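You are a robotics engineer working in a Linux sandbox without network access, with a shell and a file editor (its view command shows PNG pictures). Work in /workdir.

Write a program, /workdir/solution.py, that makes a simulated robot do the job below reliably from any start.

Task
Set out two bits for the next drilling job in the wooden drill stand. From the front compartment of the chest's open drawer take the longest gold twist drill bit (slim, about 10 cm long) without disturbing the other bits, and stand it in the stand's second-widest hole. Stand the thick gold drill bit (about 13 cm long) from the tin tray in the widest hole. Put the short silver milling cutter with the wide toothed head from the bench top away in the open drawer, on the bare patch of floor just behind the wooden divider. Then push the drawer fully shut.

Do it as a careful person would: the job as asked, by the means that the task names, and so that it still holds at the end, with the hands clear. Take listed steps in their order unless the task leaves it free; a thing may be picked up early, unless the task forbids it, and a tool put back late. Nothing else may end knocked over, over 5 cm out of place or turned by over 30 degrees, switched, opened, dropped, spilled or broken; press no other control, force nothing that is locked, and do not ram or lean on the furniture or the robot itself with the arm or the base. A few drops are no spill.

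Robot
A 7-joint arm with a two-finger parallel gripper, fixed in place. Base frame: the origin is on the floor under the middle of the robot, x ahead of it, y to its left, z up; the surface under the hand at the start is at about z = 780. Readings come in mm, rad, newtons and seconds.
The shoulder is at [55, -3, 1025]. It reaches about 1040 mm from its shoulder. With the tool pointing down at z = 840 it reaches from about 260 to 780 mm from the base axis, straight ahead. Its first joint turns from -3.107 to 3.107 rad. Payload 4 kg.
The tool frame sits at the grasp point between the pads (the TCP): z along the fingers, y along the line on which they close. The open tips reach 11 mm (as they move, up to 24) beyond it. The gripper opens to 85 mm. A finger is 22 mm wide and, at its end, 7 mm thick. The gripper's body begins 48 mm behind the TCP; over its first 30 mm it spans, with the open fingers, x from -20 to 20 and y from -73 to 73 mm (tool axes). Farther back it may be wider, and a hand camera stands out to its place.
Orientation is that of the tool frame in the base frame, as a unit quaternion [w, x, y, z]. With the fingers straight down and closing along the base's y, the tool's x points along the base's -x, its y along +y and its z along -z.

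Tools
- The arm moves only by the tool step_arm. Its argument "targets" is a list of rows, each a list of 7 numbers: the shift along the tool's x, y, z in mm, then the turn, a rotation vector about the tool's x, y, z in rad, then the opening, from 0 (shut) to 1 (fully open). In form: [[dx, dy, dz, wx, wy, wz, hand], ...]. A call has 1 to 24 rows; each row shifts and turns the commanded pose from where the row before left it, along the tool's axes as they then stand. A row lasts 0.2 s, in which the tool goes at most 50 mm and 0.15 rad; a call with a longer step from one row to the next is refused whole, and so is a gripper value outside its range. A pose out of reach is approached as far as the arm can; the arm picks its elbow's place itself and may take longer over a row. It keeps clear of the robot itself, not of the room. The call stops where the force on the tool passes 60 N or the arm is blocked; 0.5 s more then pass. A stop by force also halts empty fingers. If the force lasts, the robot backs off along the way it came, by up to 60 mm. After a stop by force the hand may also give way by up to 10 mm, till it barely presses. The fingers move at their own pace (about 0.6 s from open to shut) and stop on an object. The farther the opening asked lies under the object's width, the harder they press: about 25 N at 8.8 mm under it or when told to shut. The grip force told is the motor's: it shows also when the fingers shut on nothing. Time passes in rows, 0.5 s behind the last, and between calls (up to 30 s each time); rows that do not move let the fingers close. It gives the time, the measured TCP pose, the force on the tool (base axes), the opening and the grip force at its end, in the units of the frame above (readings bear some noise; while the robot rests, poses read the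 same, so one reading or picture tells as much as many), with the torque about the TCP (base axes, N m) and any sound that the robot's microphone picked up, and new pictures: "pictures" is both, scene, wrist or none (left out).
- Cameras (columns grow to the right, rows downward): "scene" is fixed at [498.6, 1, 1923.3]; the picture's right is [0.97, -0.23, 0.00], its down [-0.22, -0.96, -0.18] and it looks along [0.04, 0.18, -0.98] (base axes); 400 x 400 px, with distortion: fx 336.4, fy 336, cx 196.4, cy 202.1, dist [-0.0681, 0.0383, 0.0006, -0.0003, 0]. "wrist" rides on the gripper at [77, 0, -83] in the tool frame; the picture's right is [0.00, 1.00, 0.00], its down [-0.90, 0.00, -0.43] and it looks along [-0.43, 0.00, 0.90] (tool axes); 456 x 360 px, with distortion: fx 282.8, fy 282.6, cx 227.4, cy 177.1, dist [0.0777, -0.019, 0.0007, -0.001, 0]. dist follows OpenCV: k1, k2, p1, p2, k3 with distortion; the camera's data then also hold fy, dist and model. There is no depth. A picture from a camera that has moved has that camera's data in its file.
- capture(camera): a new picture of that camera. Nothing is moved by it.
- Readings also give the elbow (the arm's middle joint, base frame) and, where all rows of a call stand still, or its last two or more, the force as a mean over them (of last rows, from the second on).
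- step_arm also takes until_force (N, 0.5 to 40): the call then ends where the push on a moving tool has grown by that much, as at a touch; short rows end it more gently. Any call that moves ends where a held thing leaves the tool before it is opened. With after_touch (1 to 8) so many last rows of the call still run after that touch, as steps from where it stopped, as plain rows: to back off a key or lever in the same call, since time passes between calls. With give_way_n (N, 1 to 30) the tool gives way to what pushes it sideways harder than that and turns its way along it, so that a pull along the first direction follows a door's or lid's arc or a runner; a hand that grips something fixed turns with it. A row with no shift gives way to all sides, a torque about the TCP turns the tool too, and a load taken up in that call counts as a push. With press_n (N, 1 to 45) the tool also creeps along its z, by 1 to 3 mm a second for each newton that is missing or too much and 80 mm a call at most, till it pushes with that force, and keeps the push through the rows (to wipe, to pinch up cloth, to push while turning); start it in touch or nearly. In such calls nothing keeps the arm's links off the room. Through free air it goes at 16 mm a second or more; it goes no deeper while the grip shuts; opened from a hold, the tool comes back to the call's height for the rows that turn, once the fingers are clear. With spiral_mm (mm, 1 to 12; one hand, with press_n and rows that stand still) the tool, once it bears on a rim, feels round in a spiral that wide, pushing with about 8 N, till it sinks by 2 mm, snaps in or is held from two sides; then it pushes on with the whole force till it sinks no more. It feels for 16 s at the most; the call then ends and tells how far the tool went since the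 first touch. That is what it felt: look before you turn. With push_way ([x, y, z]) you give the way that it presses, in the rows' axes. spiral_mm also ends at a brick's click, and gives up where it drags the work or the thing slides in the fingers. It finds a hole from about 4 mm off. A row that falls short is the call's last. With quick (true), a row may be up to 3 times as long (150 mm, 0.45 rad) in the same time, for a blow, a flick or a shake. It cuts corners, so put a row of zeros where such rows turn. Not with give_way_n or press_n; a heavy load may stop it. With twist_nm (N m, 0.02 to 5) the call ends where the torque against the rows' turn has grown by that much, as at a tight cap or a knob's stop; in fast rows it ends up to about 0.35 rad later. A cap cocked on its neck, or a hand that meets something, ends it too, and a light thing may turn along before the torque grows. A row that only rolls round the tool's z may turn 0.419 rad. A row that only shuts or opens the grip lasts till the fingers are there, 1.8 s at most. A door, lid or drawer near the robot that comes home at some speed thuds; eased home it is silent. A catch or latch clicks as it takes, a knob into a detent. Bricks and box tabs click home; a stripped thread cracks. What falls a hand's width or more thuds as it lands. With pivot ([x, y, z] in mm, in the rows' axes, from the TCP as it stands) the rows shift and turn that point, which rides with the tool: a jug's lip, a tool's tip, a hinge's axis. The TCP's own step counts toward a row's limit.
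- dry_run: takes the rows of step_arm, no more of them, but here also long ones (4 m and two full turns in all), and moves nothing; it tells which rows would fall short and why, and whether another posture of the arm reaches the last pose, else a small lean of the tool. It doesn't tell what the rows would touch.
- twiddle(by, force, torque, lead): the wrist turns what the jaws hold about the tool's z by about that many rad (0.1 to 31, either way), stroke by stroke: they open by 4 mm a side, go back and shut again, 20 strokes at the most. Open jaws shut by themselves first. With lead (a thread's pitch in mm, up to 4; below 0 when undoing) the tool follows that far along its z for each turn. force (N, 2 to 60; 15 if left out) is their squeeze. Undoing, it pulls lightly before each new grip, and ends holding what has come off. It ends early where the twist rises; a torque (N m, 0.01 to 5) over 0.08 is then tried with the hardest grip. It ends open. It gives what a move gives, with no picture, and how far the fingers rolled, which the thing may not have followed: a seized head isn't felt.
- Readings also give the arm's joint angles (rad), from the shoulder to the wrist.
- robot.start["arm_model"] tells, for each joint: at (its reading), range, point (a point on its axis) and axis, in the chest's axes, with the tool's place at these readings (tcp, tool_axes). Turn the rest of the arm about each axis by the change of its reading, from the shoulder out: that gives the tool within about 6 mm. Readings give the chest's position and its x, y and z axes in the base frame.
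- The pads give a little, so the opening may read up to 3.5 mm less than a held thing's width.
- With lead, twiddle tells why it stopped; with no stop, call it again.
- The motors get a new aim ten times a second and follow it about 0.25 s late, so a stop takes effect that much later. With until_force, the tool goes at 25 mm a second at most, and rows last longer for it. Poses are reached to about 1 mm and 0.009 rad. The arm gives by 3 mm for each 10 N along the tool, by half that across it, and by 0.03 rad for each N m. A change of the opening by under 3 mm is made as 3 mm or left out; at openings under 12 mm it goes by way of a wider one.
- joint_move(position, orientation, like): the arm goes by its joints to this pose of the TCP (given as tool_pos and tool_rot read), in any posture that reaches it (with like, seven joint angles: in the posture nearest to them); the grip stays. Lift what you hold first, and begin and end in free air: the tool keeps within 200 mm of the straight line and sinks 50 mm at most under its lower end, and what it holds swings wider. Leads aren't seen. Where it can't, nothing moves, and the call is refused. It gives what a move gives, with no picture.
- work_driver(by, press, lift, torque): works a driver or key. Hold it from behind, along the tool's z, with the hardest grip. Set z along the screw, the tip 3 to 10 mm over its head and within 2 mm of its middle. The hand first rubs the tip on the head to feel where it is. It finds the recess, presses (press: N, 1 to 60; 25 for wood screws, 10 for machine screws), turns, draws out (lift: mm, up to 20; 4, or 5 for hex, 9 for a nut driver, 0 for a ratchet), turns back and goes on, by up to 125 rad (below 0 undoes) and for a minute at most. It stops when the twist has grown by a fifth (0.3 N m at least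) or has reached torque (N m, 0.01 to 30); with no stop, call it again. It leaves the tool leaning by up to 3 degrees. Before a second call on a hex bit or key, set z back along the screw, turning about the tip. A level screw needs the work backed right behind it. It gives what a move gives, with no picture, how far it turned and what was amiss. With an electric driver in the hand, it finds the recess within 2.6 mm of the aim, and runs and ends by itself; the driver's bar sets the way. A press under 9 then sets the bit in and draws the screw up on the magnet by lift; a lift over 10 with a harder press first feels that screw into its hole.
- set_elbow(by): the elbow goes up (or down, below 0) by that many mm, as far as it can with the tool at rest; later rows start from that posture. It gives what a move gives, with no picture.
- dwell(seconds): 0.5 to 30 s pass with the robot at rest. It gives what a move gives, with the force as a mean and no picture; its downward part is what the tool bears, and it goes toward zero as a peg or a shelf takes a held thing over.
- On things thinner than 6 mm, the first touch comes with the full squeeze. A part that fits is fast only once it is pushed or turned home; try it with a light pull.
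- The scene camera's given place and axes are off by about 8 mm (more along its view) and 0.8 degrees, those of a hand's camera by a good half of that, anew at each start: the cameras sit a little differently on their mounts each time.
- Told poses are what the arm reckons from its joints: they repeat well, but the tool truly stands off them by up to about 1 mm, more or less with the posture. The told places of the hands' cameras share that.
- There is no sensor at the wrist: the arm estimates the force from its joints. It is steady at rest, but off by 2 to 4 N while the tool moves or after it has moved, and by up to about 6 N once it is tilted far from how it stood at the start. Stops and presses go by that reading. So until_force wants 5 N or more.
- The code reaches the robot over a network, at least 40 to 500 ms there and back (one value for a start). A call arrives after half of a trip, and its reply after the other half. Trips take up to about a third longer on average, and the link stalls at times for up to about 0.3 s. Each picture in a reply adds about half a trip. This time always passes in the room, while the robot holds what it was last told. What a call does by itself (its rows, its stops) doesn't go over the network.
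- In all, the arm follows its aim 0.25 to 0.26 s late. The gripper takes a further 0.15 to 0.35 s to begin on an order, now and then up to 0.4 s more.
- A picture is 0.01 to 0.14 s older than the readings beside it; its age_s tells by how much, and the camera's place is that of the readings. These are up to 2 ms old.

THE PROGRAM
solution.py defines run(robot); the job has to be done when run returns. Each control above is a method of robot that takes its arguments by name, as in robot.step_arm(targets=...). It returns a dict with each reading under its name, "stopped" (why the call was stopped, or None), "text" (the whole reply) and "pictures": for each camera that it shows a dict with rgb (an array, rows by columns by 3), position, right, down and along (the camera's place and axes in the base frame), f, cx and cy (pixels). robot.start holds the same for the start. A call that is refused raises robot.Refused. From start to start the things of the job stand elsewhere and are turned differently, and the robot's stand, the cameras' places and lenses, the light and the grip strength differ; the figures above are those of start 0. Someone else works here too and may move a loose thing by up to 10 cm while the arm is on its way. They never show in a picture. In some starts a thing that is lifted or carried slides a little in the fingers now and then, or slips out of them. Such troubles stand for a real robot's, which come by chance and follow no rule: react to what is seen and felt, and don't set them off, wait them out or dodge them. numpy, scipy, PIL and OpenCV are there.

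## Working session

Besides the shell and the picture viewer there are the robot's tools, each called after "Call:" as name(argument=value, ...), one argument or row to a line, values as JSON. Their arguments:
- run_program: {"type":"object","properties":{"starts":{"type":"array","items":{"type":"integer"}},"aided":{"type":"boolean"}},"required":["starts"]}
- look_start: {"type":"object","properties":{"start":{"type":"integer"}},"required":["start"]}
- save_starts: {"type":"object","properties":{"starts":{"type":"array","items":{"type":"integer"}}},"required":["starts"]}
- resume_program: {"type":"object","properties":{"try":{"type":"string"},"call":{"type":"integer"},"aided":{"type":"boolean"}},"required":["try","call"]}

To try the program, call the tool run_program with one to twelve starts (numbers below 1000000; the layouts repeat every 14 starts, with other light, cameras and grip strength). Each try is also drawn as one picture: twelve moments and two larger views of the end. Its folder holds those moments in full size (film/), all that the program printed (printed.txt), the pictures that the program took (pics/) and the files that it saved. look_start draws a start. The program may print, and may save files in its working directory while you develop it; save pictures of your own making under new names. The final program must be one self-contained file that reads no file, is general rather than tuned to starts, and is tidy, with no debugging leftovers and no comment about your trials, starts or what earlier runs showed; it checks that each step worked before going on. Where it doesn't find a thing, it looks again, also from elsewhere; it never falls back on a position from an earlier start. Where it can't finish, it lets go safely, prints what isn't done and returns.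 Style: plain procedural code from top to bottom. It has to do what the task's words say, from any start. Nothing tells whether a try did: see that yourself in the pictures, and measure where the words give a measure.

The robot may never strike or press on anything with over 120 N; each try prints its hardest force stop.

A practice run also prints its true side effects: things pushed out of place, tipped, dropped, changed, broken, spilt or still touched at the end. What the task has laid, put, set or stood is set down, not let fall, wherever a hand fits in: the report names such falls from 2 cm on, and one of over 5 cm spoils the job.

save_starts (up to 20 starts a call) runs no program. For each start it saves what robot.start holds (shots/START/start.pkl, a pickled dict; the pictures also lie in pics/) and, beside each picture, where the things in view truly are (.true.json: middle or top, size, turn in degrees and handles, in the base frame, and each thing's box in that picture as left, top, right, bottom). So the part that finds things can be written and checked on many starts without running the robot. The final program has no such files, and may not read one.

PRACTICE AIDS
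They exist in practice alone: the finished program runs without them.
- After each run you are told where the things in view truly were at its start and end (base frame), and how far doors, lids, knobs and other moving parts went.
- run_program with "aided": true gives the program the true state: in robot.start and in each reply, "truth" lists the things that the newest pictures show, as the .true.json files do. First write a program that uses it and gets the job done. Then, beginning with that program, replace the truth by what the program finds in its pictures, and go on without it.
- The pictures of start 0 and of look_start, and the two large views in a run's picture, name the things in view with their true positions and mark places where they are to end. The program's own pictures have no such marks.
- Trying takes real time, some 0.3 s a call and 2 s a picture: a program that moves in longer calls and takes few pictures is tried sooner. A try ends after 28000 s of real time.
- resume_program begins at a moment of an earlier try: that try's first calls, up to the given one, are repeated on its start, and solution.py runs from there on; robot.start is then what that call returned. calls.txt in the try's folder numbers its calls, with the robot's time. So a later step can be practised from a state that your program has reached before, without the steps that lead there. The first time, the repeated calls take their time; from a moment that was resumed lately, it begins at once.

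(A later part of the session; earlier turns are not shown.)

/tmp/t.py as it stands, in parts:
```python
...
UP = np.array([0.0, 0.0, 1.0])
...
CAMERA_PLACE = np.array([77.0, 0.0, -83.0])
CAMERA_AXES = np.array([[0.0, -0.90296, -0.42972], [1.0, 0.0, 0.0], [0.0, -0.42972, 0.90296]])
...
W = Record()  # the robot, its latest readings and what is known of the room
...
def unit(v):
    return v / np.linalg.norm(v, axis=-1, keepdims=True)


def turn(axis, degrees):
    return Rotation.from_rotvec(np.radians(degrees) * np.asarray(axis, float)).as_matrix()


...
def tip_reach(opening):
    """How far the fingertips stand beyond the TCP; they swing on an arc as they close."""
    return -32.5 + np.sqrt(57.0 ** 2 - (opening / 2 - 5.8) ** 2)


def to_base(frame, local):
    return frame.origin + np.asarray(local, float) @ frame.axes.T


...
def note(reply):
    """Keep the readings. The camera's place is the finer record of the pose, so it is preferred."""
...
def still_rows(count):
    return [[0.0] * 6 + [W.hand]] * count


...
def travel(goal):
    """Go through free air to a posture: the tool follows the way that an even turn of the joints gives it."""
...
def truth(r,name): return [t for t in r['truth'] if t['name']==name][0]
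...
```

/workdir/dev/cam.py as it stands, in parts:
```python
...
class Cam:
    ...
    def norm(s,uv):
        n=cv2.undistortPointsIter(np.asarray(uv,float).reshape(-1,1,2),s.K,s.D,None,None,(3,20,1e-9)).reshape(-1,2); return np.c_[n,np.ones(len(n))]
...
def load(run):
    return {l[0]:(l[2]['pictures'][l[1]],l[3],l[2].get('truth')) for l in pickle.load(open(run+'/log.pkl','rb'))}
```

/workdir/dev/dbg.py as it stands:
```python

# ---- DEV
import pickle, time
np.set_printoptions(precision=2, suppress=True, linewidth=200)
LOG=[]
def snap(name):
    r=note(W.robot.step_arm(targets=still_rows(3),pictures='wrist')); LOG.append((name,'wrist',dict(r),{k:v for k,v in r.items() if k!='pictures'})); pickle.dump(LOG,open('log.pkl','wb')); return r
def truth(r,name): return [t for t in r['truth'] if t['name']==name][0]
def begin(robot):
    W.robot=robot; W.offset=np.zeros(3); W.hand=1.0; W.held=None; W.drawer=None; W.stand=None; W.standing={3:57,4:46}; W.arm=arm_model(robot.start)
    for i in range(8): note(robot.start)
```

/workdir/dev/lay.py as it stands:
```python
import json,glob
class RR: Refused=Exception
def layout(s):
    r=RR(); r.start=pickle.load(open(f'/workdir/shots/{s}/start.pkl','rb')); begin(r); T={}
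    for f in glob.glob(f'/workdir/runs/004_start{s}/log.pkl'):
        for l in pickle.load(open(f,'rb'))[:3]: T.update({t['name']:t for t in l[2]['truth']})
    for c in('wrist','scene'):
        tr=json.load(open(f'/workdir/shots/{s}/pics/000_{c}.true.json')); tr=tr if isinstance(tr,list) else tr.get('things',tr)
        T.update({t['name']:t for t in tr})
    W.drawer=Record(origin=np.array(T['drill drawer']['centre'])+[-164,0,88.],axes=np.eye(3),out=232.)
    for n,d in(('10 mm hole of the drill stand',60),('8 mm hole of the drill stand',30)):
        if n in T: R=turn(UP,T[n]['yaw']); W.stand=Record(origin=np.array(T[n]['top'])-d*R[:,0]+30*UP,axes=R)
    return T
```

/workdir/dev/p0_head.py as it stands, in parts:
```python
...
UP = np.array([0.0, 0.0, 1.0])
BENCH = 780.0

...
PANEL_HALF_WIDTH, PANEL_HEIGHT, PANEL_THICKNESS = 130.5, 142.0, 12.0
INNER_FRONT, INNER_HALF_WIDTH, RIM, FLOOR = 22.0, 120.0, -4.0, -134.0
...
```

Call:
resume_program(
  try="006_start0",
  call=32,
  aided=true,
)

```text
start 0: the program ran to its end; ended at 99 s after 14 calls; force stops 0; side effects: gold drill is still touched; picture: runs/011_start0/film.png
truly, at the start (base frame, mm): 6.8 mm twist drill bit middle [556.0, 261.0, 1015.0], turned -42.0 degrees; 8 mm hole of the drill stand top [402.0, 415.0, 790.0], turned -77.0 degrees; used 10 mm twist drill bit middle [584.0, -112.0, 789.0], turned -84.0 degrees; 10 mm hole of the drill stand top [408.0, 385.0, 790.0], turned -77.0 degrees; T-slot mill middle [337.0, 145.0, 788.0], turned -55.0 degrees; drill drawer back compartment top [672.0, 172.0, 1005.0], turned -90.0 degrees; drill drawer middle [639.0, 200.0, 1051.0], slid to 232.0 (shut 0.0, open 285.0); thread tap middle [556.0, 96.0, 1010.0], turned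 -4.0 degrees; spotting drill middle [548.0, 126.0, 1009.0], turned 4.0 degrees; end mill middle [562.0, 115.0, 1007.0], turned 8.0 degrees; spotting drill middle [567.0, 137.0, 1009.0], turned -1.0 degrees; stub drill bit middle [560.0, 162.0, 1013.0], turned 7.0 degrees; thread tap middle [593.0, 105.0, 1007.0], turned 9.0 degrees; transfer punch middle [571.0, 151.0, 1006.0], turned -171.0 degrees; thread tap middle [592.0, 115.0, 1007.0], turned 9.0 degrees; centre drill middle [599.0, 100.0, 1007.0], turned 5.0 degrees
truly, at the end (base frame, mm): 6.8 mm twist drill bit middle [547.0, 230.0, 1180.0], turned -42.0 degrees; 8 mm hole of the drill stand top [402.0, 415.0, 790.0], turned -77.0 degrees; used 10 mm twist drill bit middle [584.0, -112.0, 789.0], turned -84.0 degrees; 10 mm hole of the drill stand top [408.0, 385.0, 790.0], turned -77.0 degrees; T-slot mill middle [337.0, 145.0, 788.0], turned -55.0 degrees; drill drawer back compartment top [672.0, 172.0, 1005.0], turned -90.0 degrees; drill drawer middle [639.0, 200.0, 1051.0], slid to 232.0 (shut 0.0, open 285.0); corner rounding mill middle [568.0, 209.0, 1012.0], turned 11.0 degrees; end mill middle [580.0, 225.0, 1010.0], turned 10.0 degrees; 3 mm twist drill bit middle [555.0, 233.0, 1006.0], turned 11.0 degrees; 3 mm twist drill bit middle [544.0, 195.0, 1009.0], turned 11.0 degrees; 3 mm twist drill bit middle [567.0, 232.0, 1006.0], turned 11.0 degrees; 3.5 mm twist drill bit middle [568.0, 240.0, 1007.0], turned 7.0 degrees; 4 mm twist drill bit middle [558.0, 186.0, 1010.0], turned 22.0 degrees; 9 mm twist drill bit middle [573.0, 289.0, 1015.0], turned -22.0 degrees; 3.5 mm twist drill bit middle [545.0, 191.0, 1007.0], turned 27.0 degrees
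truly, parts that move: drill drawer slides from 0 (shut) to 285 (open) mm: 232 at the start, 232 to 232 on the way, 232 at the end
[1.2 0.  0.  1.9 0.  0.5 0. ] -> [ 0.79  0.01 -0.42  1.89  0.01  0.5  -0.01] [-0.07  0.13 -0.57]
[ 1.2  0.   0.   1.9  0.  -0.5  0. ] -> [ 0.78  0.01 -0.42  1.89 -0.02 -0.5   0.02] [ 1.77  0.94 -1.61]
[ 1.43  0.72  0.    2.3  -1.09 -1.32  0.  ] -> [ 1.22  0.75 -0.28  2.29 -1.09 -1.49  0.08] [ 0.54 -1.08  0.29]
[ 1.2  0.   0.   1.9  0.  -0.5  0. ] -> [ 0.83  0.01 -0.38  1.89 -0.02 -0.49  0.03] [-0.93  1.54 -1.51]
[1.2 0.  0.  1.9 0.  0.5 0. ] -> [ 0.81  0.01 -0.39  1.89  0.02  0.49 -0.01] [ 1.03  0.93 -0.27]
[ 0.53  0.6   0.04  0.53  0.15  1.96 -1.17] -> [ 0.54  0.6   0.07  0.53  0.13  1.96 -1.16] [-0.4  -0.39  0.02]
[1.4  0.15 0.   2.   0.   0.5  0.  ] -> [ 0.98  0.18 -0.49  1.99  0.22  0.5  -0.21] [ 2.1   1.02 -0.7 ]
[ 1.4   0.15  0.    2.    0.   -0.5   0.  ] -> [ 1.51  0.15  0.12  2.    0.02 -0.49 -0.04] [ 0.39  0.57 -0.58]
[ 1.43  0.72  0.    2.3  -1.09 -1.32  0.  ] -> [ 1.66  0.74  0.31  2.31 -1.08 -1.15 -0.11] [ 0.74 -0.18  0.39]
[ 1.4   0.15  0.    2.    0.   -0.5   0.  ] -> [ 1.44  0.15  0.04  2.    0.02 -0.5  -0.03] [ 0.69 -0.43  0.42]
[1.4  0.15 0.   2.   0.   0.5  0.  ] -> [ 1.44  0.15  0.04  2.   -0.01  0.49  0.  ] [-0.5   0.52  0.3 ]
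[ 0.53  0.6   0.04  0.53  0.15  1.96 -1.17] -> [ 0.68  0.61  0.53  0.53 -0.17  1.97 -1.05] [0.9  1.51 0.32]
    [('6.8 mm t', [547.0, 230.0, 1180.0], -42.0, 44, [1158.0, 1202.0])]
```

```bash
cd /workdir
cat > dev/p2_see.py <<'E'

# ---------------------------------------------------------------- pictures

def look():
    """A picture from the hand camera at rest, as logarithms of its colours, with the hand's pose."""
    return view_of(note(W.robot.step_arm(targets=still_rows(3), pictures="wrist"))["pictures"]["wrist"])


def view_of(picture):
    colours = np.log(picture["rgb"].astype(np.float32) + 12)
    return Record(colours=colours, origin=W.position, axes=W.rot, opening=W.opening)


def camera_of(view):
    """Place and axes of the camera, with the correction for how it sits on its mount."""
    axes = CAMERA_AXES @ Rotation.from_rotvec(np.radians(W.mount[3:])).as_matrix()
    return to_base(view, CAMERA_PLACE + W.mount[:3]), view.axes @ axes


def project(view, points):
    """Pixels (column, row) of points; those far outside the field of view land off the picture."""
    place, axes = camera_of(view)
    local = (points - place) @ axes
    depth = np.maximum(local[..., 2], 0.7 * np.hypot(local[..., 0], local[..., 1]) + 1e-6)
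    x, y = local[..., 0] / depth, local[..., 1] / depth
    k1, k2, p1, p2, k3 = W.lens["dist"]
    r = x * x + y * y
    gain = 1 + r * (k1 + r * (k2 + r * k3))
    return np.stack([W.lens["cx"] + W.lens["f"] * (x * gain + 2 * p1 * x * y + p2 * (r + 2 * x * x)),
                     W.lens["cy"] + W.lens["fy"] * (y * gain + 2 * p2 * x * y + p1 * (r + 2 * y * y))], -1)


def sample(image, pixels):
    flat = pixels.reshape(-1, 2)[:, ::-1].T
    layers = [map_coordinates(layer, flat, order=1, mode="nearest") for layer in np.atleast_3d(image).transpose(2, 0, 1)]
    return np.stack(layers, -1).reshape(pixels.shape[:-1] + image.shape[2:])


def free_of_hand(view, pixels):
    """Whether the pixels lie in the picture and show neither the hand nor what it holds."""
    half, reach = view.opening / 2, tip_reach(view.opening)
    mask = np.ones(view.colours.shape[:2], np.uint8)
    for s in (-1, 1):
        finger = [(x, s * y, z) for x in (-13, 13) for y, z in ((half - 1, reach + 2), (half + 15, reach), (half - 1, -40), (half + 22, -40))]
        link = [(x, s * y, z) for x in (-20, 20) for y, z in ((half + 2, reach - 32), (half + 22, reach - 32), (20, -70), (75, -70))]
        for part in (finger, link):
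            cv2.fillConvexPoly(mask, cv2.convexHull(project(view, to_base(view, part)).astype(np.int32)), 0)
    mask[:2] = mask[-2:] = mask[:, :2] = mask[:, -2:] = 0
    return sample(mask, pixels) > 0


def edge_marks(view, points, outward, reach, polarity=0):
    """Seek the edges that lie at the points, within so many pixels across them.

    outward holds, per point, the edge's tangent and a direction across it. With polarity 1 the
    picture has to get brighter that way; with 0 any change of colour counts.
    Gives the pixels of the edges, their normals and their strengths.
    """
    pixels = project(view, points)
    tangent = unit(project(view, points + 0.1 * outward[:, 0]) - pixels)
    normal = tangent[:, ::-1] * [1, -1]
    normal *= np.sign(((project(view, points + 0.1 * outward[:, 1]) - pixels) * normal).sum(1))[:, None]
    offsets = np.arange(-reach, reach + 0.01, 0.125)
    line = pixels[:, None] + offsets[:, None] * normal[:, None]
    smooth = np.exp(cv2.GaussianBlur(view.colours, (0, 0), 0.7))
    beyond, before = sample(smooth, line + 0.8 * normal[:, None]), sample(smooth, line - 0.8 * normal[:, None])
    change = (beyond - before) / (beyond + before).mean(1, keepdims=True)
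    strength = polarity * change.mean(-1) if polarity else np.linalg.norm(change, axis=-1) / np.sqrt(3)
    best = gaussian_filter(strength, (0, 2), mode="nearest").argmax(1)
    inside = (best > 0) & (best < len(offsets) - 1)
    return pixels + offsets[best, None] * normal, normal, strength[np.arange(len(best)), best] * inside


def fit_edges(model, values, reaches, spread):
    """Adjust the values so that the model's edges lie on those in the pictures.

    model(values) lists (view, points, outward, polarity); spread tells how far each value may stray.
    Gives the values and the share of the edge points that agree.
    """
    first = values = np.array(values, float)
    for reach in reaches:
        marks = [edge_marks(*edge[:3], reach, edge[3]) for edge in model(values)]
        weight = np.minimum(np.concatenate([strength for _, _, strength in marks]).clip(0) / 0.05, 1)

        def misfit(trial):
            across = [((project(view, points) - found) * normal).sum(1)
                      for (view, points, _, _), (found, normal, _) in zip(model(trial), marks)]
            return np.r_[np.concatenate(across) * weight / (0.12 * reach), (trial - first) / spread]

        result = least_squares(misfit, values, loss="soft_l1", diff_step=1e-4, max_nfev=30)
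        values = result.x
    return values, np.mean((weight > 0.4) & (np.abs(result.fun[:len(weight)]) * 0.12 * reach < 0.8))


def circle(centre, radius, across, along, angles):
    """Edge points of a circle in the plane of two directions, with their tangents and outward directions."""
    c, s = np.cos(np.radians(angles))[:, None], np.sin(np.radians(angles))[:, None]
    outward = c * across + s * along
    return centre + radius * outward, np.stack([c * along - s * across, outward], 1)
E
cat > dev/off.py <<'E'
def loadrun(run):
    """{name: view} with .truth"""
    V={}
    for l in pickle.load(open(f'/workdir/runs/{run}/log.pkl','rb')):
        if l[1]!='wrist': continue
        pic=l[2]['pictures']['wrist']; W.lens=pic; W.offset=np.zeros(3); note({**l[3],'pictures':{'wrist':pic}})
        v=view_of(pic); v.rgb=pic['rgb']; v.truth={t['name']:t for t in l[2].get('truth') or []}; v.name=l[0]; v.joints=W.joints; V[l[0]]=v
    return V
def show(ims,cols=3,sc=1,name='tmp'):
    ims=[cv2.resize(np.ascontiguousarray(i if i.ndim==3 else np.dstack([i]*3)).clip(0,255).astype(np.uint8),None,fx=sc,fy=sc,interpolation=cv2.INTER_CUBIC) for i in ims]
    h=max(i.shape[0] for i in ims); w=max(i.shape[1] for i in ims); ims=[cv2.copyMakeBorder(i,0,h-i.shape[0],0,w-i.shape[1],0) for i in ims]
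    while len(ims)%cols: ims.append(ims[0]*0)
    cv2.imwrite(f'/workdir/dev/{name}.png',np.vstack([np.hstack(ims[i:i+cols]) for i in range(0,len(ims),cols)])[...,::-1])
def overlay(v,pts,sc=2,col=(255,0,255),im=None):
    if im is None: im=cv2.resize(v.rgb,None,fx=sc,fy=sc,interpolation=cv2.INTER_CUBIC)
    for p in project(v,np.array(pts,float).reshape(-1,3)): cv2.circle(im,tuple(np.round((p+.5)*sc-.5).astype(int).tolist()),1,col,-1)
    return im
def truecor(s):
    c=pickle.load(open('/workdir/dev/cor2.pkl','rb'))[s]; return np.r_[CAMERA_AXES@c[:3],c[3:6]]
W.mount=np.zeros(6); W.held=None
E
cat > dev/t0.py <<'E'
W.mount=truecor(0); print(W.mount)
V=loadrun('009_start0'); V2=loadrun('004_start0')
X,Y=np.meshgrid(np.arange(456.),np.arange(360.)); ims=[]
for v in(V['above'],V2['sv1'],loadrun('006_start0')['pre']):
    m=free_of_hand(v,np.stack([X,Y],-1)); im=v.rgb.copy(); im[~m,0]=160; ims.append(im)
show(ims)
for n in('above','touch'):
    v=V[n]
    model=lambda x:[(v,*circle(np.r_[x[:2],820.],x[2],np.eye(3)[0],np.eye(3)[1],np.arange(0,360,15)),1)]
    print(n,fit_edges(model,[402,415,4.2],(4,2,1.5),np.array([5,5,1])))
for n in ('above','l','touch'):
    v=V[n]; al=v.axes@np.array([np.cos(np.radians(14.2)),0,-np.sin(np.radians(14.2))]); y=v.axes[:,1]; f=np.cross(al,y)
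    b=v.origin+v.axes@[0,0,20.4]-54.6*al
    model=lambda x:[(v,*circle(b+x[0]*f+x[1]*y,3.4,-f,y,np.arange(-60,61,10)),1)]
    x,s=fit_edges(model,[0,0],(4,2,1.5),np.array([5,2])); print(n,x,s,b+x[0]*f+x[1]*y)
E
cat > dev/o.sh <<'E'
#!/bin/bash
# offline: o.sh script.py
cd /workdir/dev; cat p[0-8]_*.py dbg.py lay.py off.py $1 > /tmp/t_$$.py; cd ..; shift; python3 /tmp/t_$$.py "$@"
E
chmod +x dev/o.sh; dev/o.sh t0.py
```

```text
[-3.31 -2.02  3.68 -0.01 -0.02 -0.03]
above (array([403.79, 414.38,   4.22]), np.float64(1.0))
touch (array([403.2 , 414.1 ,   4.09]), np.float64(0.7916666666666666))
above [-0.14  0.01] 0.8461538461538461 [401.9  413.8  861.67]
l [-0.19  0.3 ] 0.6923076923076923 [394.73 374.91 862.22]
touch [-0.89  1.75] 0.6923076923076923 [411.92 410.48 819.85]
```

View /workdir/dev/tmp.png

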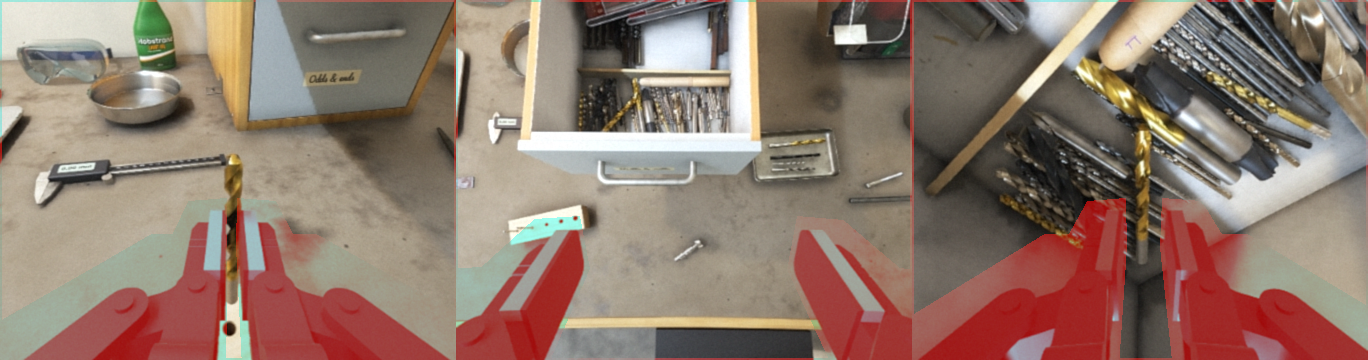

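```bash
cd /workdir; sed -i 's/, diff_step=1e-4, max_nfev=30/, max_nfev=30/' dev/p2_see.py
cat >> dev/p2_see.py <<'E'


def line(start, end, across, count):
    """Edge points of a straight line, with their tangents and a direction across it."""
    start, end = np.array(start, float), np.array(end, float)
    return np.linspace(start, end, count), np.tile([unit(end - start), across], (count, 1, 1))


def placed(frame, edges):
    """Edges given in a frame, as one edge in the base frame."""
    points, outward = (np.concatenate(part) for part in zip(*edges))
    return to_base(frame, points), outward @ frame.axes.T


def top_view(view, frame, xs, ys, z):
    """The picture as it lies on a plane of the frame, a row per y, and where it is of use."""
    x, y = np.meshgrid(xs, ys)
    pixels = project(view, to_base(frame, np.stack([x, y, 0 * x + z], -1)))
    return sample(view.colours, pixels), free_of_hand(view, pixels)
E
cat > dev/p3_find.py <<'E'

# ---------------------------------------------------------------- finding things

def finger_edges(opening):
    """The outline of the open fingertips as the camera sees it, in the tool frame."""
    edges = []
    for s in (-1, 1):
        y = s * opening / 2
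        edges += [line((-11, y, -20), (-11, y, 4), (-1, 0, 0), 14), line((-5, y, 11), (5, y, 11), (0, 0, 1), 8),
                  line((9.95, y + 1.5 * s, 9.1), (9.95, y + 5 * s, 9.1), (0.82, 0, 0.58), 5)]
    return placed(BASE, edges)


def find_camera(views):
    """Find where the camera sits from the open fingers. Gives a view that shows just them."""
    fingers = Record(colours=np.mean([view.colours for view in views], 0), origin=BASE.origin, axes=BASE.axes)
    points, outward = finger_edges(views[0].opening)
    W.mount = np.zeros(6)
    shifts = np.mgrid[-9:9.1:0.75, -9:9.1:0.75, -9:9.1:0.75].reshape(3, -1).T
    grey = fingers.colours.mean(-1)
    beyond, before = (sample(grey, project(fingers, points + side * outward[:, 1] - shifts[:, None])) for side in (0.9, -0.9))
    W.mount[:3] = shifts[np.clip(beyond - before, -0.2, 0.5).mean(1).argmax()]

    def model(mount):
        W.mount = mount
        return [(fingers, points, outward, 1)]

    W.mount, _ = fit_edges(model, W.mount, (3, 2), np.array([5, 5, 5, 0.1, 0.1, 0.1]))
    return fingers


def drawer_edges():
    """The drawer's upper edges, in its frame."""
    wide, edges = PANEL_HALF_WIDTH - 8, []
    for x, z in ((0, 0), (PANEL_THICKNESS, 0), (INNER_FRONT, RIM), (0, -PANEL_HEIGHT)):
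        edges.append(line((x, -wide + 8, z), (x, wide - 8, z), (1, 0, 0), 20))
    for y in (-130, -INNER_HALF_WIDTH, INNER_HALF_WIDTH, 130):
        edges.append(line((30, y, RIM), (150, y, RIM), (0, 1, 0), 14))
    return edges
E
sed -i 's/^BENCH = 780.0/BASE = Record(origin=np.zeros(3), axes=np.eye(3))\nBENCH = 780.0/' dev/p0_head.py
cat > dev/t0.py <<'E'
ims=[]
for s in(0,5,9,11):
    V=loadrun(f'004_start{s}'); f=find_camera([V['sv%d'%i] for i in range(3)]); print(s,W.mount,truecor(s))
    W.mount=truecor(s); d=Record(origin=np.array(V['sv1'].truth['drill drawer']['centre'])+[-164,0,88.],axes=np.eye(3))
    if s==5:
        for n in('sv1','dr0','dr1','dr2'): ims.append(overlay(V[n],placed(d,drawer_edges())[0],sc=1.5))
show(ims,2)
E
dev/o.sh t0.py
```

```text
0 [-3.17 -2.01  3.37  0.02 -0.01 -0.02] [-3.31 -2.02  3.68 -0.01 -0.02 -0.03]
5 [-3.43 -0.18  4.37  0.09 -0.04 -0.34] [-3.29 -0.26  3.88  0.13 -0.01 -0.37]
9 [ 2.13  3.35  0.19  0.21 -0.1   0.37] [ 1.88  4.21  0.25  0.26 -0.43  0.54]
11 [ 4.69 -3.15 -0.69 -0.03  0.01  0.13] [ 5.29 -3.24  0.36 -0.61  0.05  0.13]
```

View /workdir/dev/tmp.png

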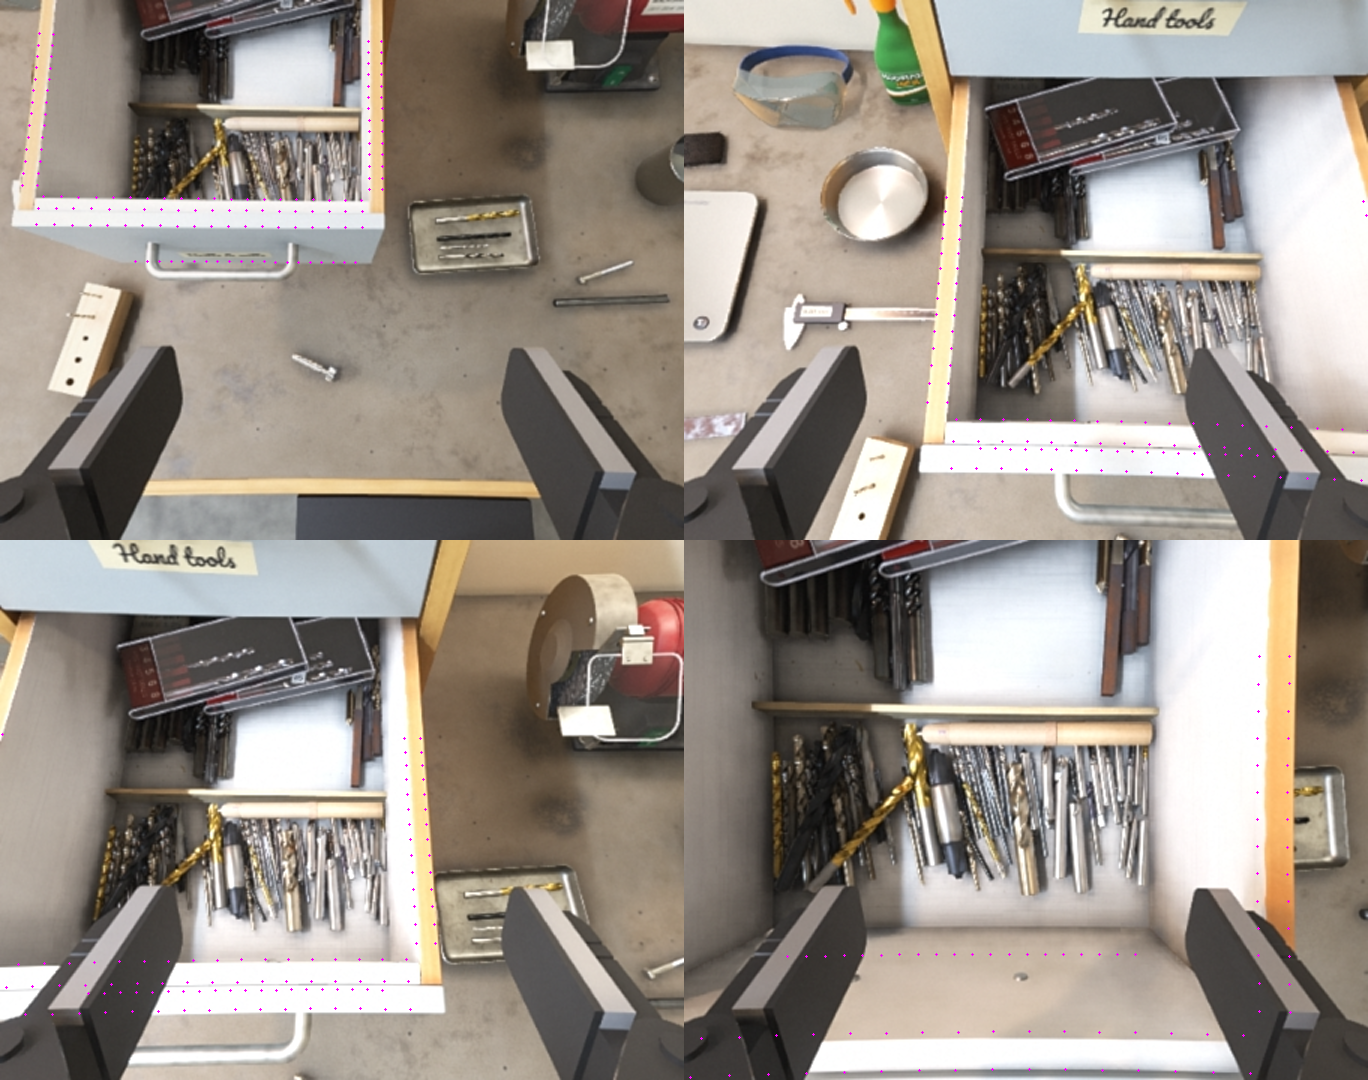

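```bash
cd /workdir; cat > dev/t0.py <<'E'
for s in(0,5,9,11):
    V=loadrun(f'004_start{s}'); W.mount=truecor(s); o=np.array(V['sv1'].truth['drill drawer']['centre'])+[-164,0,88.]
    views=[V[n] for n in('sv0','sv1','sv2','dr0','dr1','dr2','dr3')]
    def E(x,v):
        dx,dy,dz,th,inf,rim,ih,oh,ph,pw=x; e=[]
        for a,z in((0,0),(th,0),(inf,rim))+(((0,-ph),) if v.name[:2]=='sv' else ()): e.append(line((a,-112,z),(a,112,z),(1,0,0),20))
        for y in(-oh,-ih,ih,oh): e.append(line((30,y,rim),(200,y,rim),(0,1,0),20))
        for y in(-pw,pw): e.append(line((3,y,0),(9,y,0),(0,1,0),3))
        return placed(Record(origin=o+[dx,dy,dz],axes=np.eye(3)),e)
    x0=[0,0,0,12,22,-4,118,128,142,130.5]
    keep=[free_of_hand(v,project(v,E(x0,v)[0])) for v in views]
    model=lambda x:[(v,*(p[k] for p in E(x,v)),0) for v,k in zip(views,keep)]
    x,sh=fit_edges(model,x0,(4,3,2,1.5),np.array([20.]*10)); print(s,o,x,sh)
E
dev/o.sh t0.py
```

```text
0 [ 475.  200. 1139.] [  0.02  -0.89  -0.62  11.23  21.87  -2.86 120.17 130.09 139.56 129.69] 0.7512605042016807
5 [ 475.  250. 1139.] [ -1.39  -0.66   1.59  14.58  22.06  -3.92 119.97 130.3  141.57 130.19] 0.7365771812080537
9 [ 475.  250. 1139.] [ -1.18  -0.8   -1.43  13.14  21.75  -2.04 120.31 130.24 142.29 130.98] 0.810641627543036
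11 [ 525.  150. 1139.] [ -3.47  -0.64  -0.28  14.32  22.01  -3.25 120.3  130.14 138.63 130.08] 0.7369337979094077
```

```bash
cd /workdir; cat >> dev/p2_see.py <<'E'


def rays(view, pixels):
    """Directions, in the base frame, in which the pixels look."""
    matrix = np.array([[W.lens["f"], 0, W.lens["cx"]], [0, W.lens["fy"], W.lens["cy"]], [0, 0, 1]])
    flat = cv2.undistortPoints(np.array(pixels, float).reshape(-1, 1, 2), matrix, np.array(W.lens["dist"]))[:, 0]
    return unit(np.c_[flat, np.ones(len(flat))] @ camera_of(view)[1].T)
E
cat > dev/t0.py <<'E'
def matches(views):
    sift=cv2.SIFT_create(contrastThreshold=0.015); F=[]
    for v in views:
        g=cv2.resize(np.exp(v.colours).mean(-1)-12,None,fx=2,fy=2,interpolation=cv2.INTER_CUBIC).clip(0,255).astype(np.uint8) if UPS else (np.exp(v.colours).mean(-1)-12).astype(np.uint8)
        k,d=sift.detectAndCompute(g,None); p=np.array([q.pt for q in k]); p=(p-.25+.5)/2-.5 if UPS else p-.25
        ok=free_of_hand(v,p); F.append((p[ok],d[ok]))
    out=[]
    for i in range(len(views)):
        for j in range(i):
            m=[a for a,b in cv2.BFMatcher().knnMatch(F[i][1],F[j][1],k=2) if a.distance<.7*b.distance]
            if len(m)>5: out.append((views[i],F[i][0][[a.queryIdx for a in m]],views[j],F[j][0][[a.trainIdx for a in m]]))
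    return out
def epi(M):
    r=[]
    for a,p,b,q in M:
        t=unit(camera_of(a)[0]-camera_of(b)[0]); u,w=rays(a,p),rays(b,q)
        r.append((np.cross(u,w)@t)/np.hypot(np.linalg.norm(np.cross(u,t),axis=1),np.linalg.norm(np.cross(w,t),axis=1))*283)
    return np.concatenate(r)
for UPS in(0,):
 for names in(('sv0','sv1','sv2','dr0','dr1'),('sv0','sv1','sv2','dr0','dr1','dr2','dr3'),('dr0','dr1','dr2','dr3'),('cal0','cal1','cal2','cal3','cal4')):
  for s in(0,5,9,11):
    V=loadrun(f'004_start{s}'); f=find_camera([V['sv%d'%i] for i in range(3)]); t=time.time(); M=matches([V[n] for n in names]); m0=W.mount.copy()
    def res(x): W.mount=np.r_[m0[:3],x]; return epi(M)
    x=np.zeros(3)
    for fs in(2,.3): r=least_squares(res,x,loss='cauchy',f_scale=fs); x=r.x
    print(s,len(r.fun),'%.2f'%np.median(abs(r.fun)),x-truecor(s)[3:],.3*np.sqrt(np.diag(np.linalg.inv(r.jac.T@r.jac))),'%.1fs'%(time.time()-t))
  print()
E
dev/o.sh t0.py
```

```text
0 401 0.32 [-0.27 -0.1   0.13] [0.07 0.07 0.02] 0.3s
5 379 0.23 [0.   0.1  0.04] [0.08 0.07 0.02] 0.2s
9 387 0.31 [-0.04  0.01 -0.03] [0.08 0.07 0.03] 0.2s
11 384 0.20 [-0.01  0.   -0.03] [0.11 0.06 0.02] 0.2s

0 776 0.38 [-0.28 -0.02  0.11] [0.05 0.04 0.02] 0.4s
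5 734 0.34 [-0.19  0.06  0.03] [0.05 0.04 0.02] 0.4s
9 770 0.40 [-0.12  0.02 -0.04] [0.04 0.03 0.02] 0.4s
11 648 0.26 [ 0.1   0.02 -0.04] [0.05 0.04 0.02] 0.4s

0 316 0.38 [-0.38 -0.07 -0.02] [0.09 0.05 0.04] 0.2s
5 298 0.33 [-0.51  0.03 -0.05] [0.08 0.06 0.05] 0.2s
9 296 0.42 [-0.22  0.04 -0.05] [0.07 0.05 0.05] 0.2s
11 259 0.32 [ 0.09  0.04 -0.02] [0.09 0.05 0.04] 0.2s

0 350 0.23 [-0.02 -0.08 -0.02] [0.07 0.09 0.04] 0.2s
5 554 0.14 [ 0.09  0.06 -0.02] [0.05 0.08 0.03] 0.2s
9 310 0.25 [ 0.1  -0.04 -0.02] [0.08 0.11 0.05] 0.2s
11 333 0.19 [0.05 0.1  0.06] [0.07 0.1  0.04] 0.2s
```

```bash
cd /workdir; cat > dev/t0.py <<'E'
ims=[]
for s in(0,5,9,11):
    V=loadrun(f'004_start{s}'); find_camera([V['sv%d'%i] for i in range(3)]); o=np.array(V['sv1'].truth['drill drawer']['centre'])+[-164,0,88.]
    def col(v,p):
        c=np.median(sample(v.colours,project(v,np.array(p,float))),0); return np.array([c.mean(),c[0]-c[2],c[1]-(c[0]+c[2])/2])
    for n in('sv1','dr0','dr2'):
        v=V[n]; c=np.median(v.colours.reshape(-1,3),0); f=np.median(v.colours[300:330,80:100].reshape(-1,3),0)
        print(s,n,'med',np.array([c.mean(),c[0]-c[2],c[1]-(c[0]+c[2])/2]),'fing',np.array([f.mean(),f[0]-f[2]]),'rim',col(v,o+np.linspace([40,125 if n!='dr2' else -125,-4],[120,125 if n!='dr2' else -125,-4],20)),'floor',col(v,o+np.linspace([170,-30,-134],[190,-50,-134],20)),'gold',col(v,o+np.linspace([74,67,-125],[105,39,-121],20)))
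    for n in('sv0','sv2','dr0'):
        c=V[n].colours; ims.append(np.dstack([(c[...,0]-c[...,2])*200+30]*3))
show(ims,3)
E
dev/o.sh t0.py
```

```text
0 sv1 med [4.99 0.15 0.02] fing [3.89 0.16] rim [5.45 0.32 0.07] floor [ 5.52 -0.06 -0.  ] gold [4.69 0.82 0.19]
0 dr0 med [5.11 0.14 0.04] fing [4.07 0.09] rim [5.39 0.35 0.06] floor [ 5.46 -0.05 -0.01] gold [4.61 0.86 0.21]
0 dr2 med [4.93 0.14 0.01] fing [4.08 0.1 ] rim [5.1  0.71 0.06] floor [ 5.48 -0.06 -0.  ] gold [4.47 0.96 0.22]
5 sv1 med [4.97 0.19 0.01] fing [3.93 0.16] rim [5.4  0.31 0.04] floor [ 5.49 -0.02 -0.  ] gold [4.65 0.84 0.19]
5 dr0 med [5.24 0.13 0.01] fing [4.23 0.09] rim [5.48 0.28 0.08] floor [ 5.56 -0.02 -0.01] gold [4.72 0.95 0.23]
5 dr2 med [5.   0.14 0.01] fing [4.2  0.09] rim [5.15 0.74 0.02] floor [ 5.57 -0.03  0.  ] gold [4.62 0.92 0.22]
9 sv1 med [4.84 0.05 0.  ] fing [3.77 0.02] rim [5.28 0.23 0.03] floor [ 5.37 -0.09 -0.01] gold [4.53 0.6  0.14]
9 dr0 med [ 5.06  0.   -0.01] fing [ 4.05 -0.05] rim [5.32 0.26 0.03] floor [ 5.39 -0.09 -0.02] gold [4.6  0.77 0.2 ]
9 dr2 med [ 4.88  0.   -0.01] fing [ 4.05 -0.03] rim [5.04 0.64 0.04] floor [ 5.45 -0.09 -0.01] gold [4.47 0.78 0.2 ]
11 sv1 med [4.94 0.24 0.04] fing [3.91 0.24] rim [5.31 0.56 0.08] floor [5.4  0.03 0.01] gold [4.5  0.83 0.18]
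11 dr0 med [5.13 0.24 0.03] fing [4.21 0.16] rim [5.38 0.49 0.12] floor [ 5.45  0.03 -0.  ] gold [4.67 0.97 0.18]
11 dr2 med [4.89 0.24 0.03] fing [4.14 0.19] rim [5.04 0.88 0.08] floor [ 5.46  0.01 -0.  ] gold [4.47 0.99 0.2 ]
```

View /workdir/dev/tmp.png

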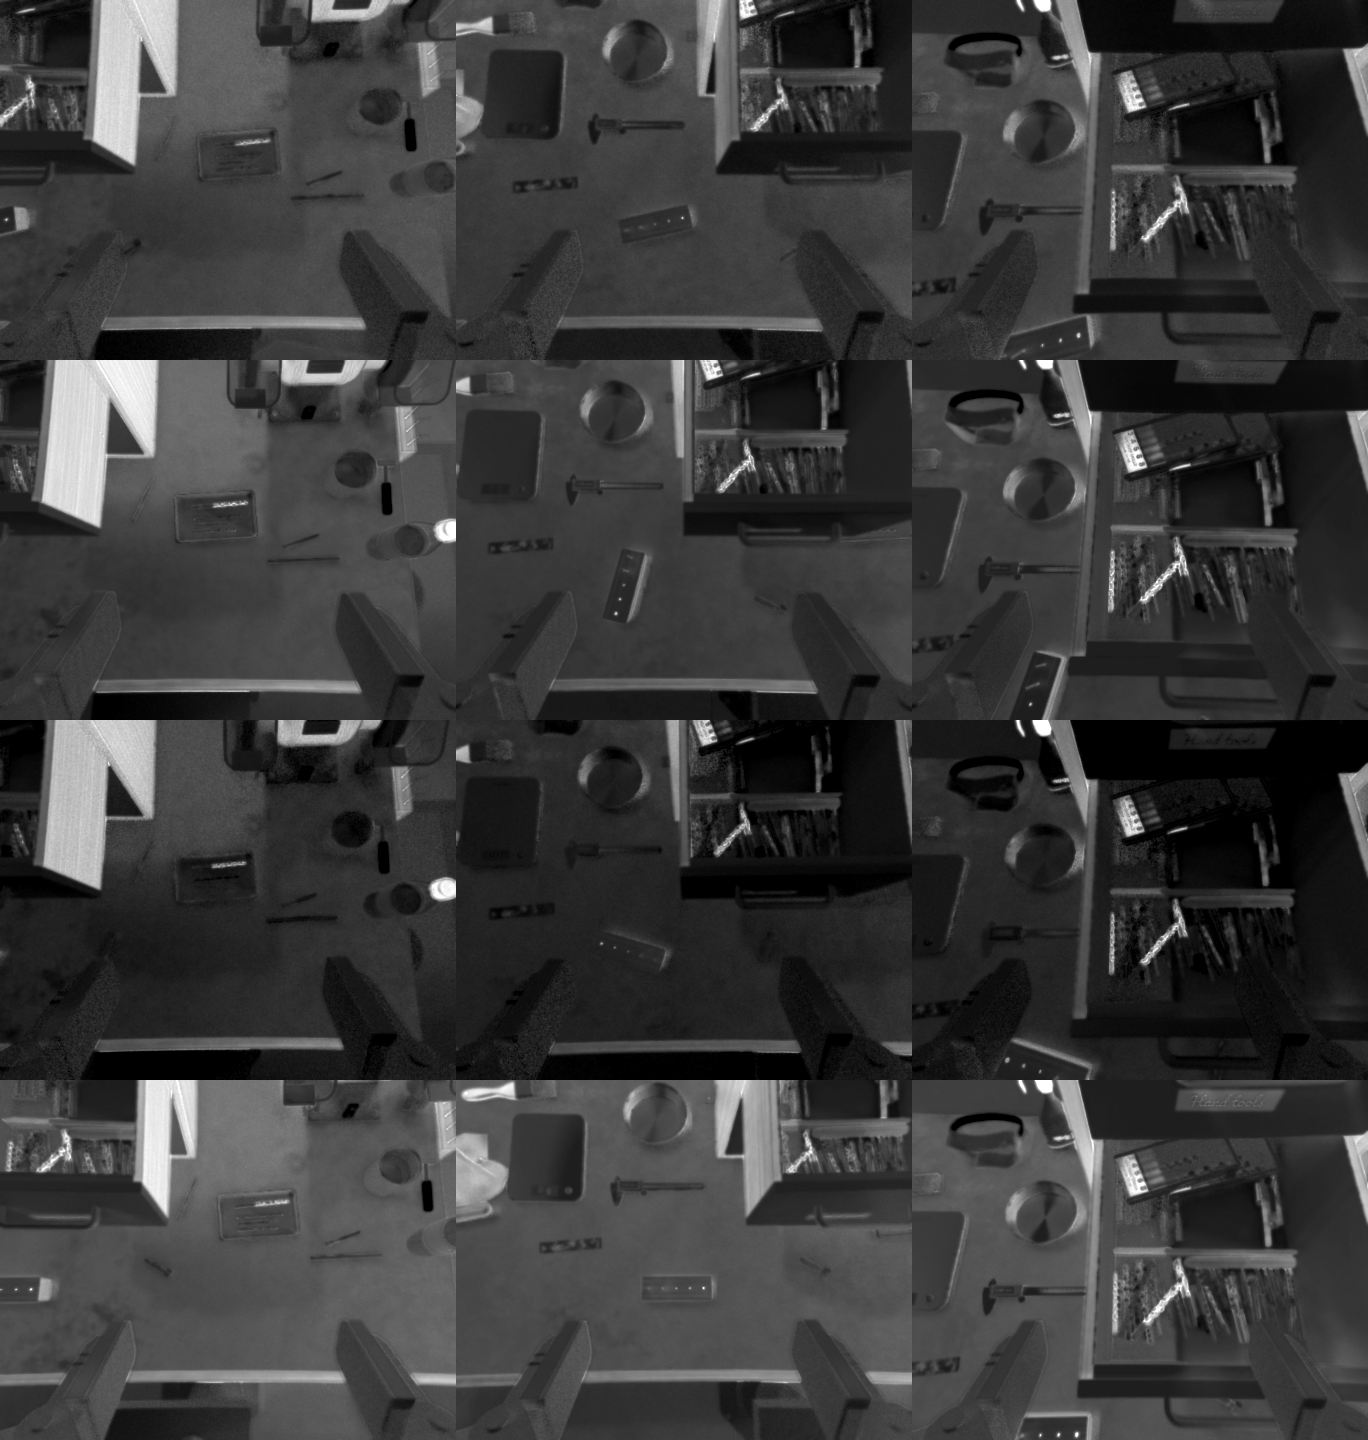

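```bash
cd /workdir; cat > dev/t0.py <<'E'
ims=[]
for s in(0,5,9,11):
    V=loadrun(f'004_start{s}'); find_camera([V['sv%d'%i] for i in range(3)]); T={}
    for v in V.values():
        for k,t in v.truth.items(): T.setdefault(k,t)
    for n,name,z in(('sv0','T-slot mill',788),('sv1','T-slot mill',788),('cu','T-slot mill',788),('sv0','used 10 mm twist drill bit',789),('tr0','used 10 mm twist drill bit',789),('sv2','8 mm hole of the drill stand',820)):
        t=T[name]; c=np.array(t.get('centre',t.get('top'))); F=Record(origin=np.r_[c[:2],0],axes=turn(UP,t['yaw'])); h=55 if name[0]=='T' else 110
        g=np.linspace(-h,h,220); c,ok=top_view(V[n],F,g,g[30:-30],z); ims.append((np.exp(c)-12)*(.5+.5*ok[...,None]))
show(ims,6)
E
dev/o.sh t0.py
```

```text
(no output)
```

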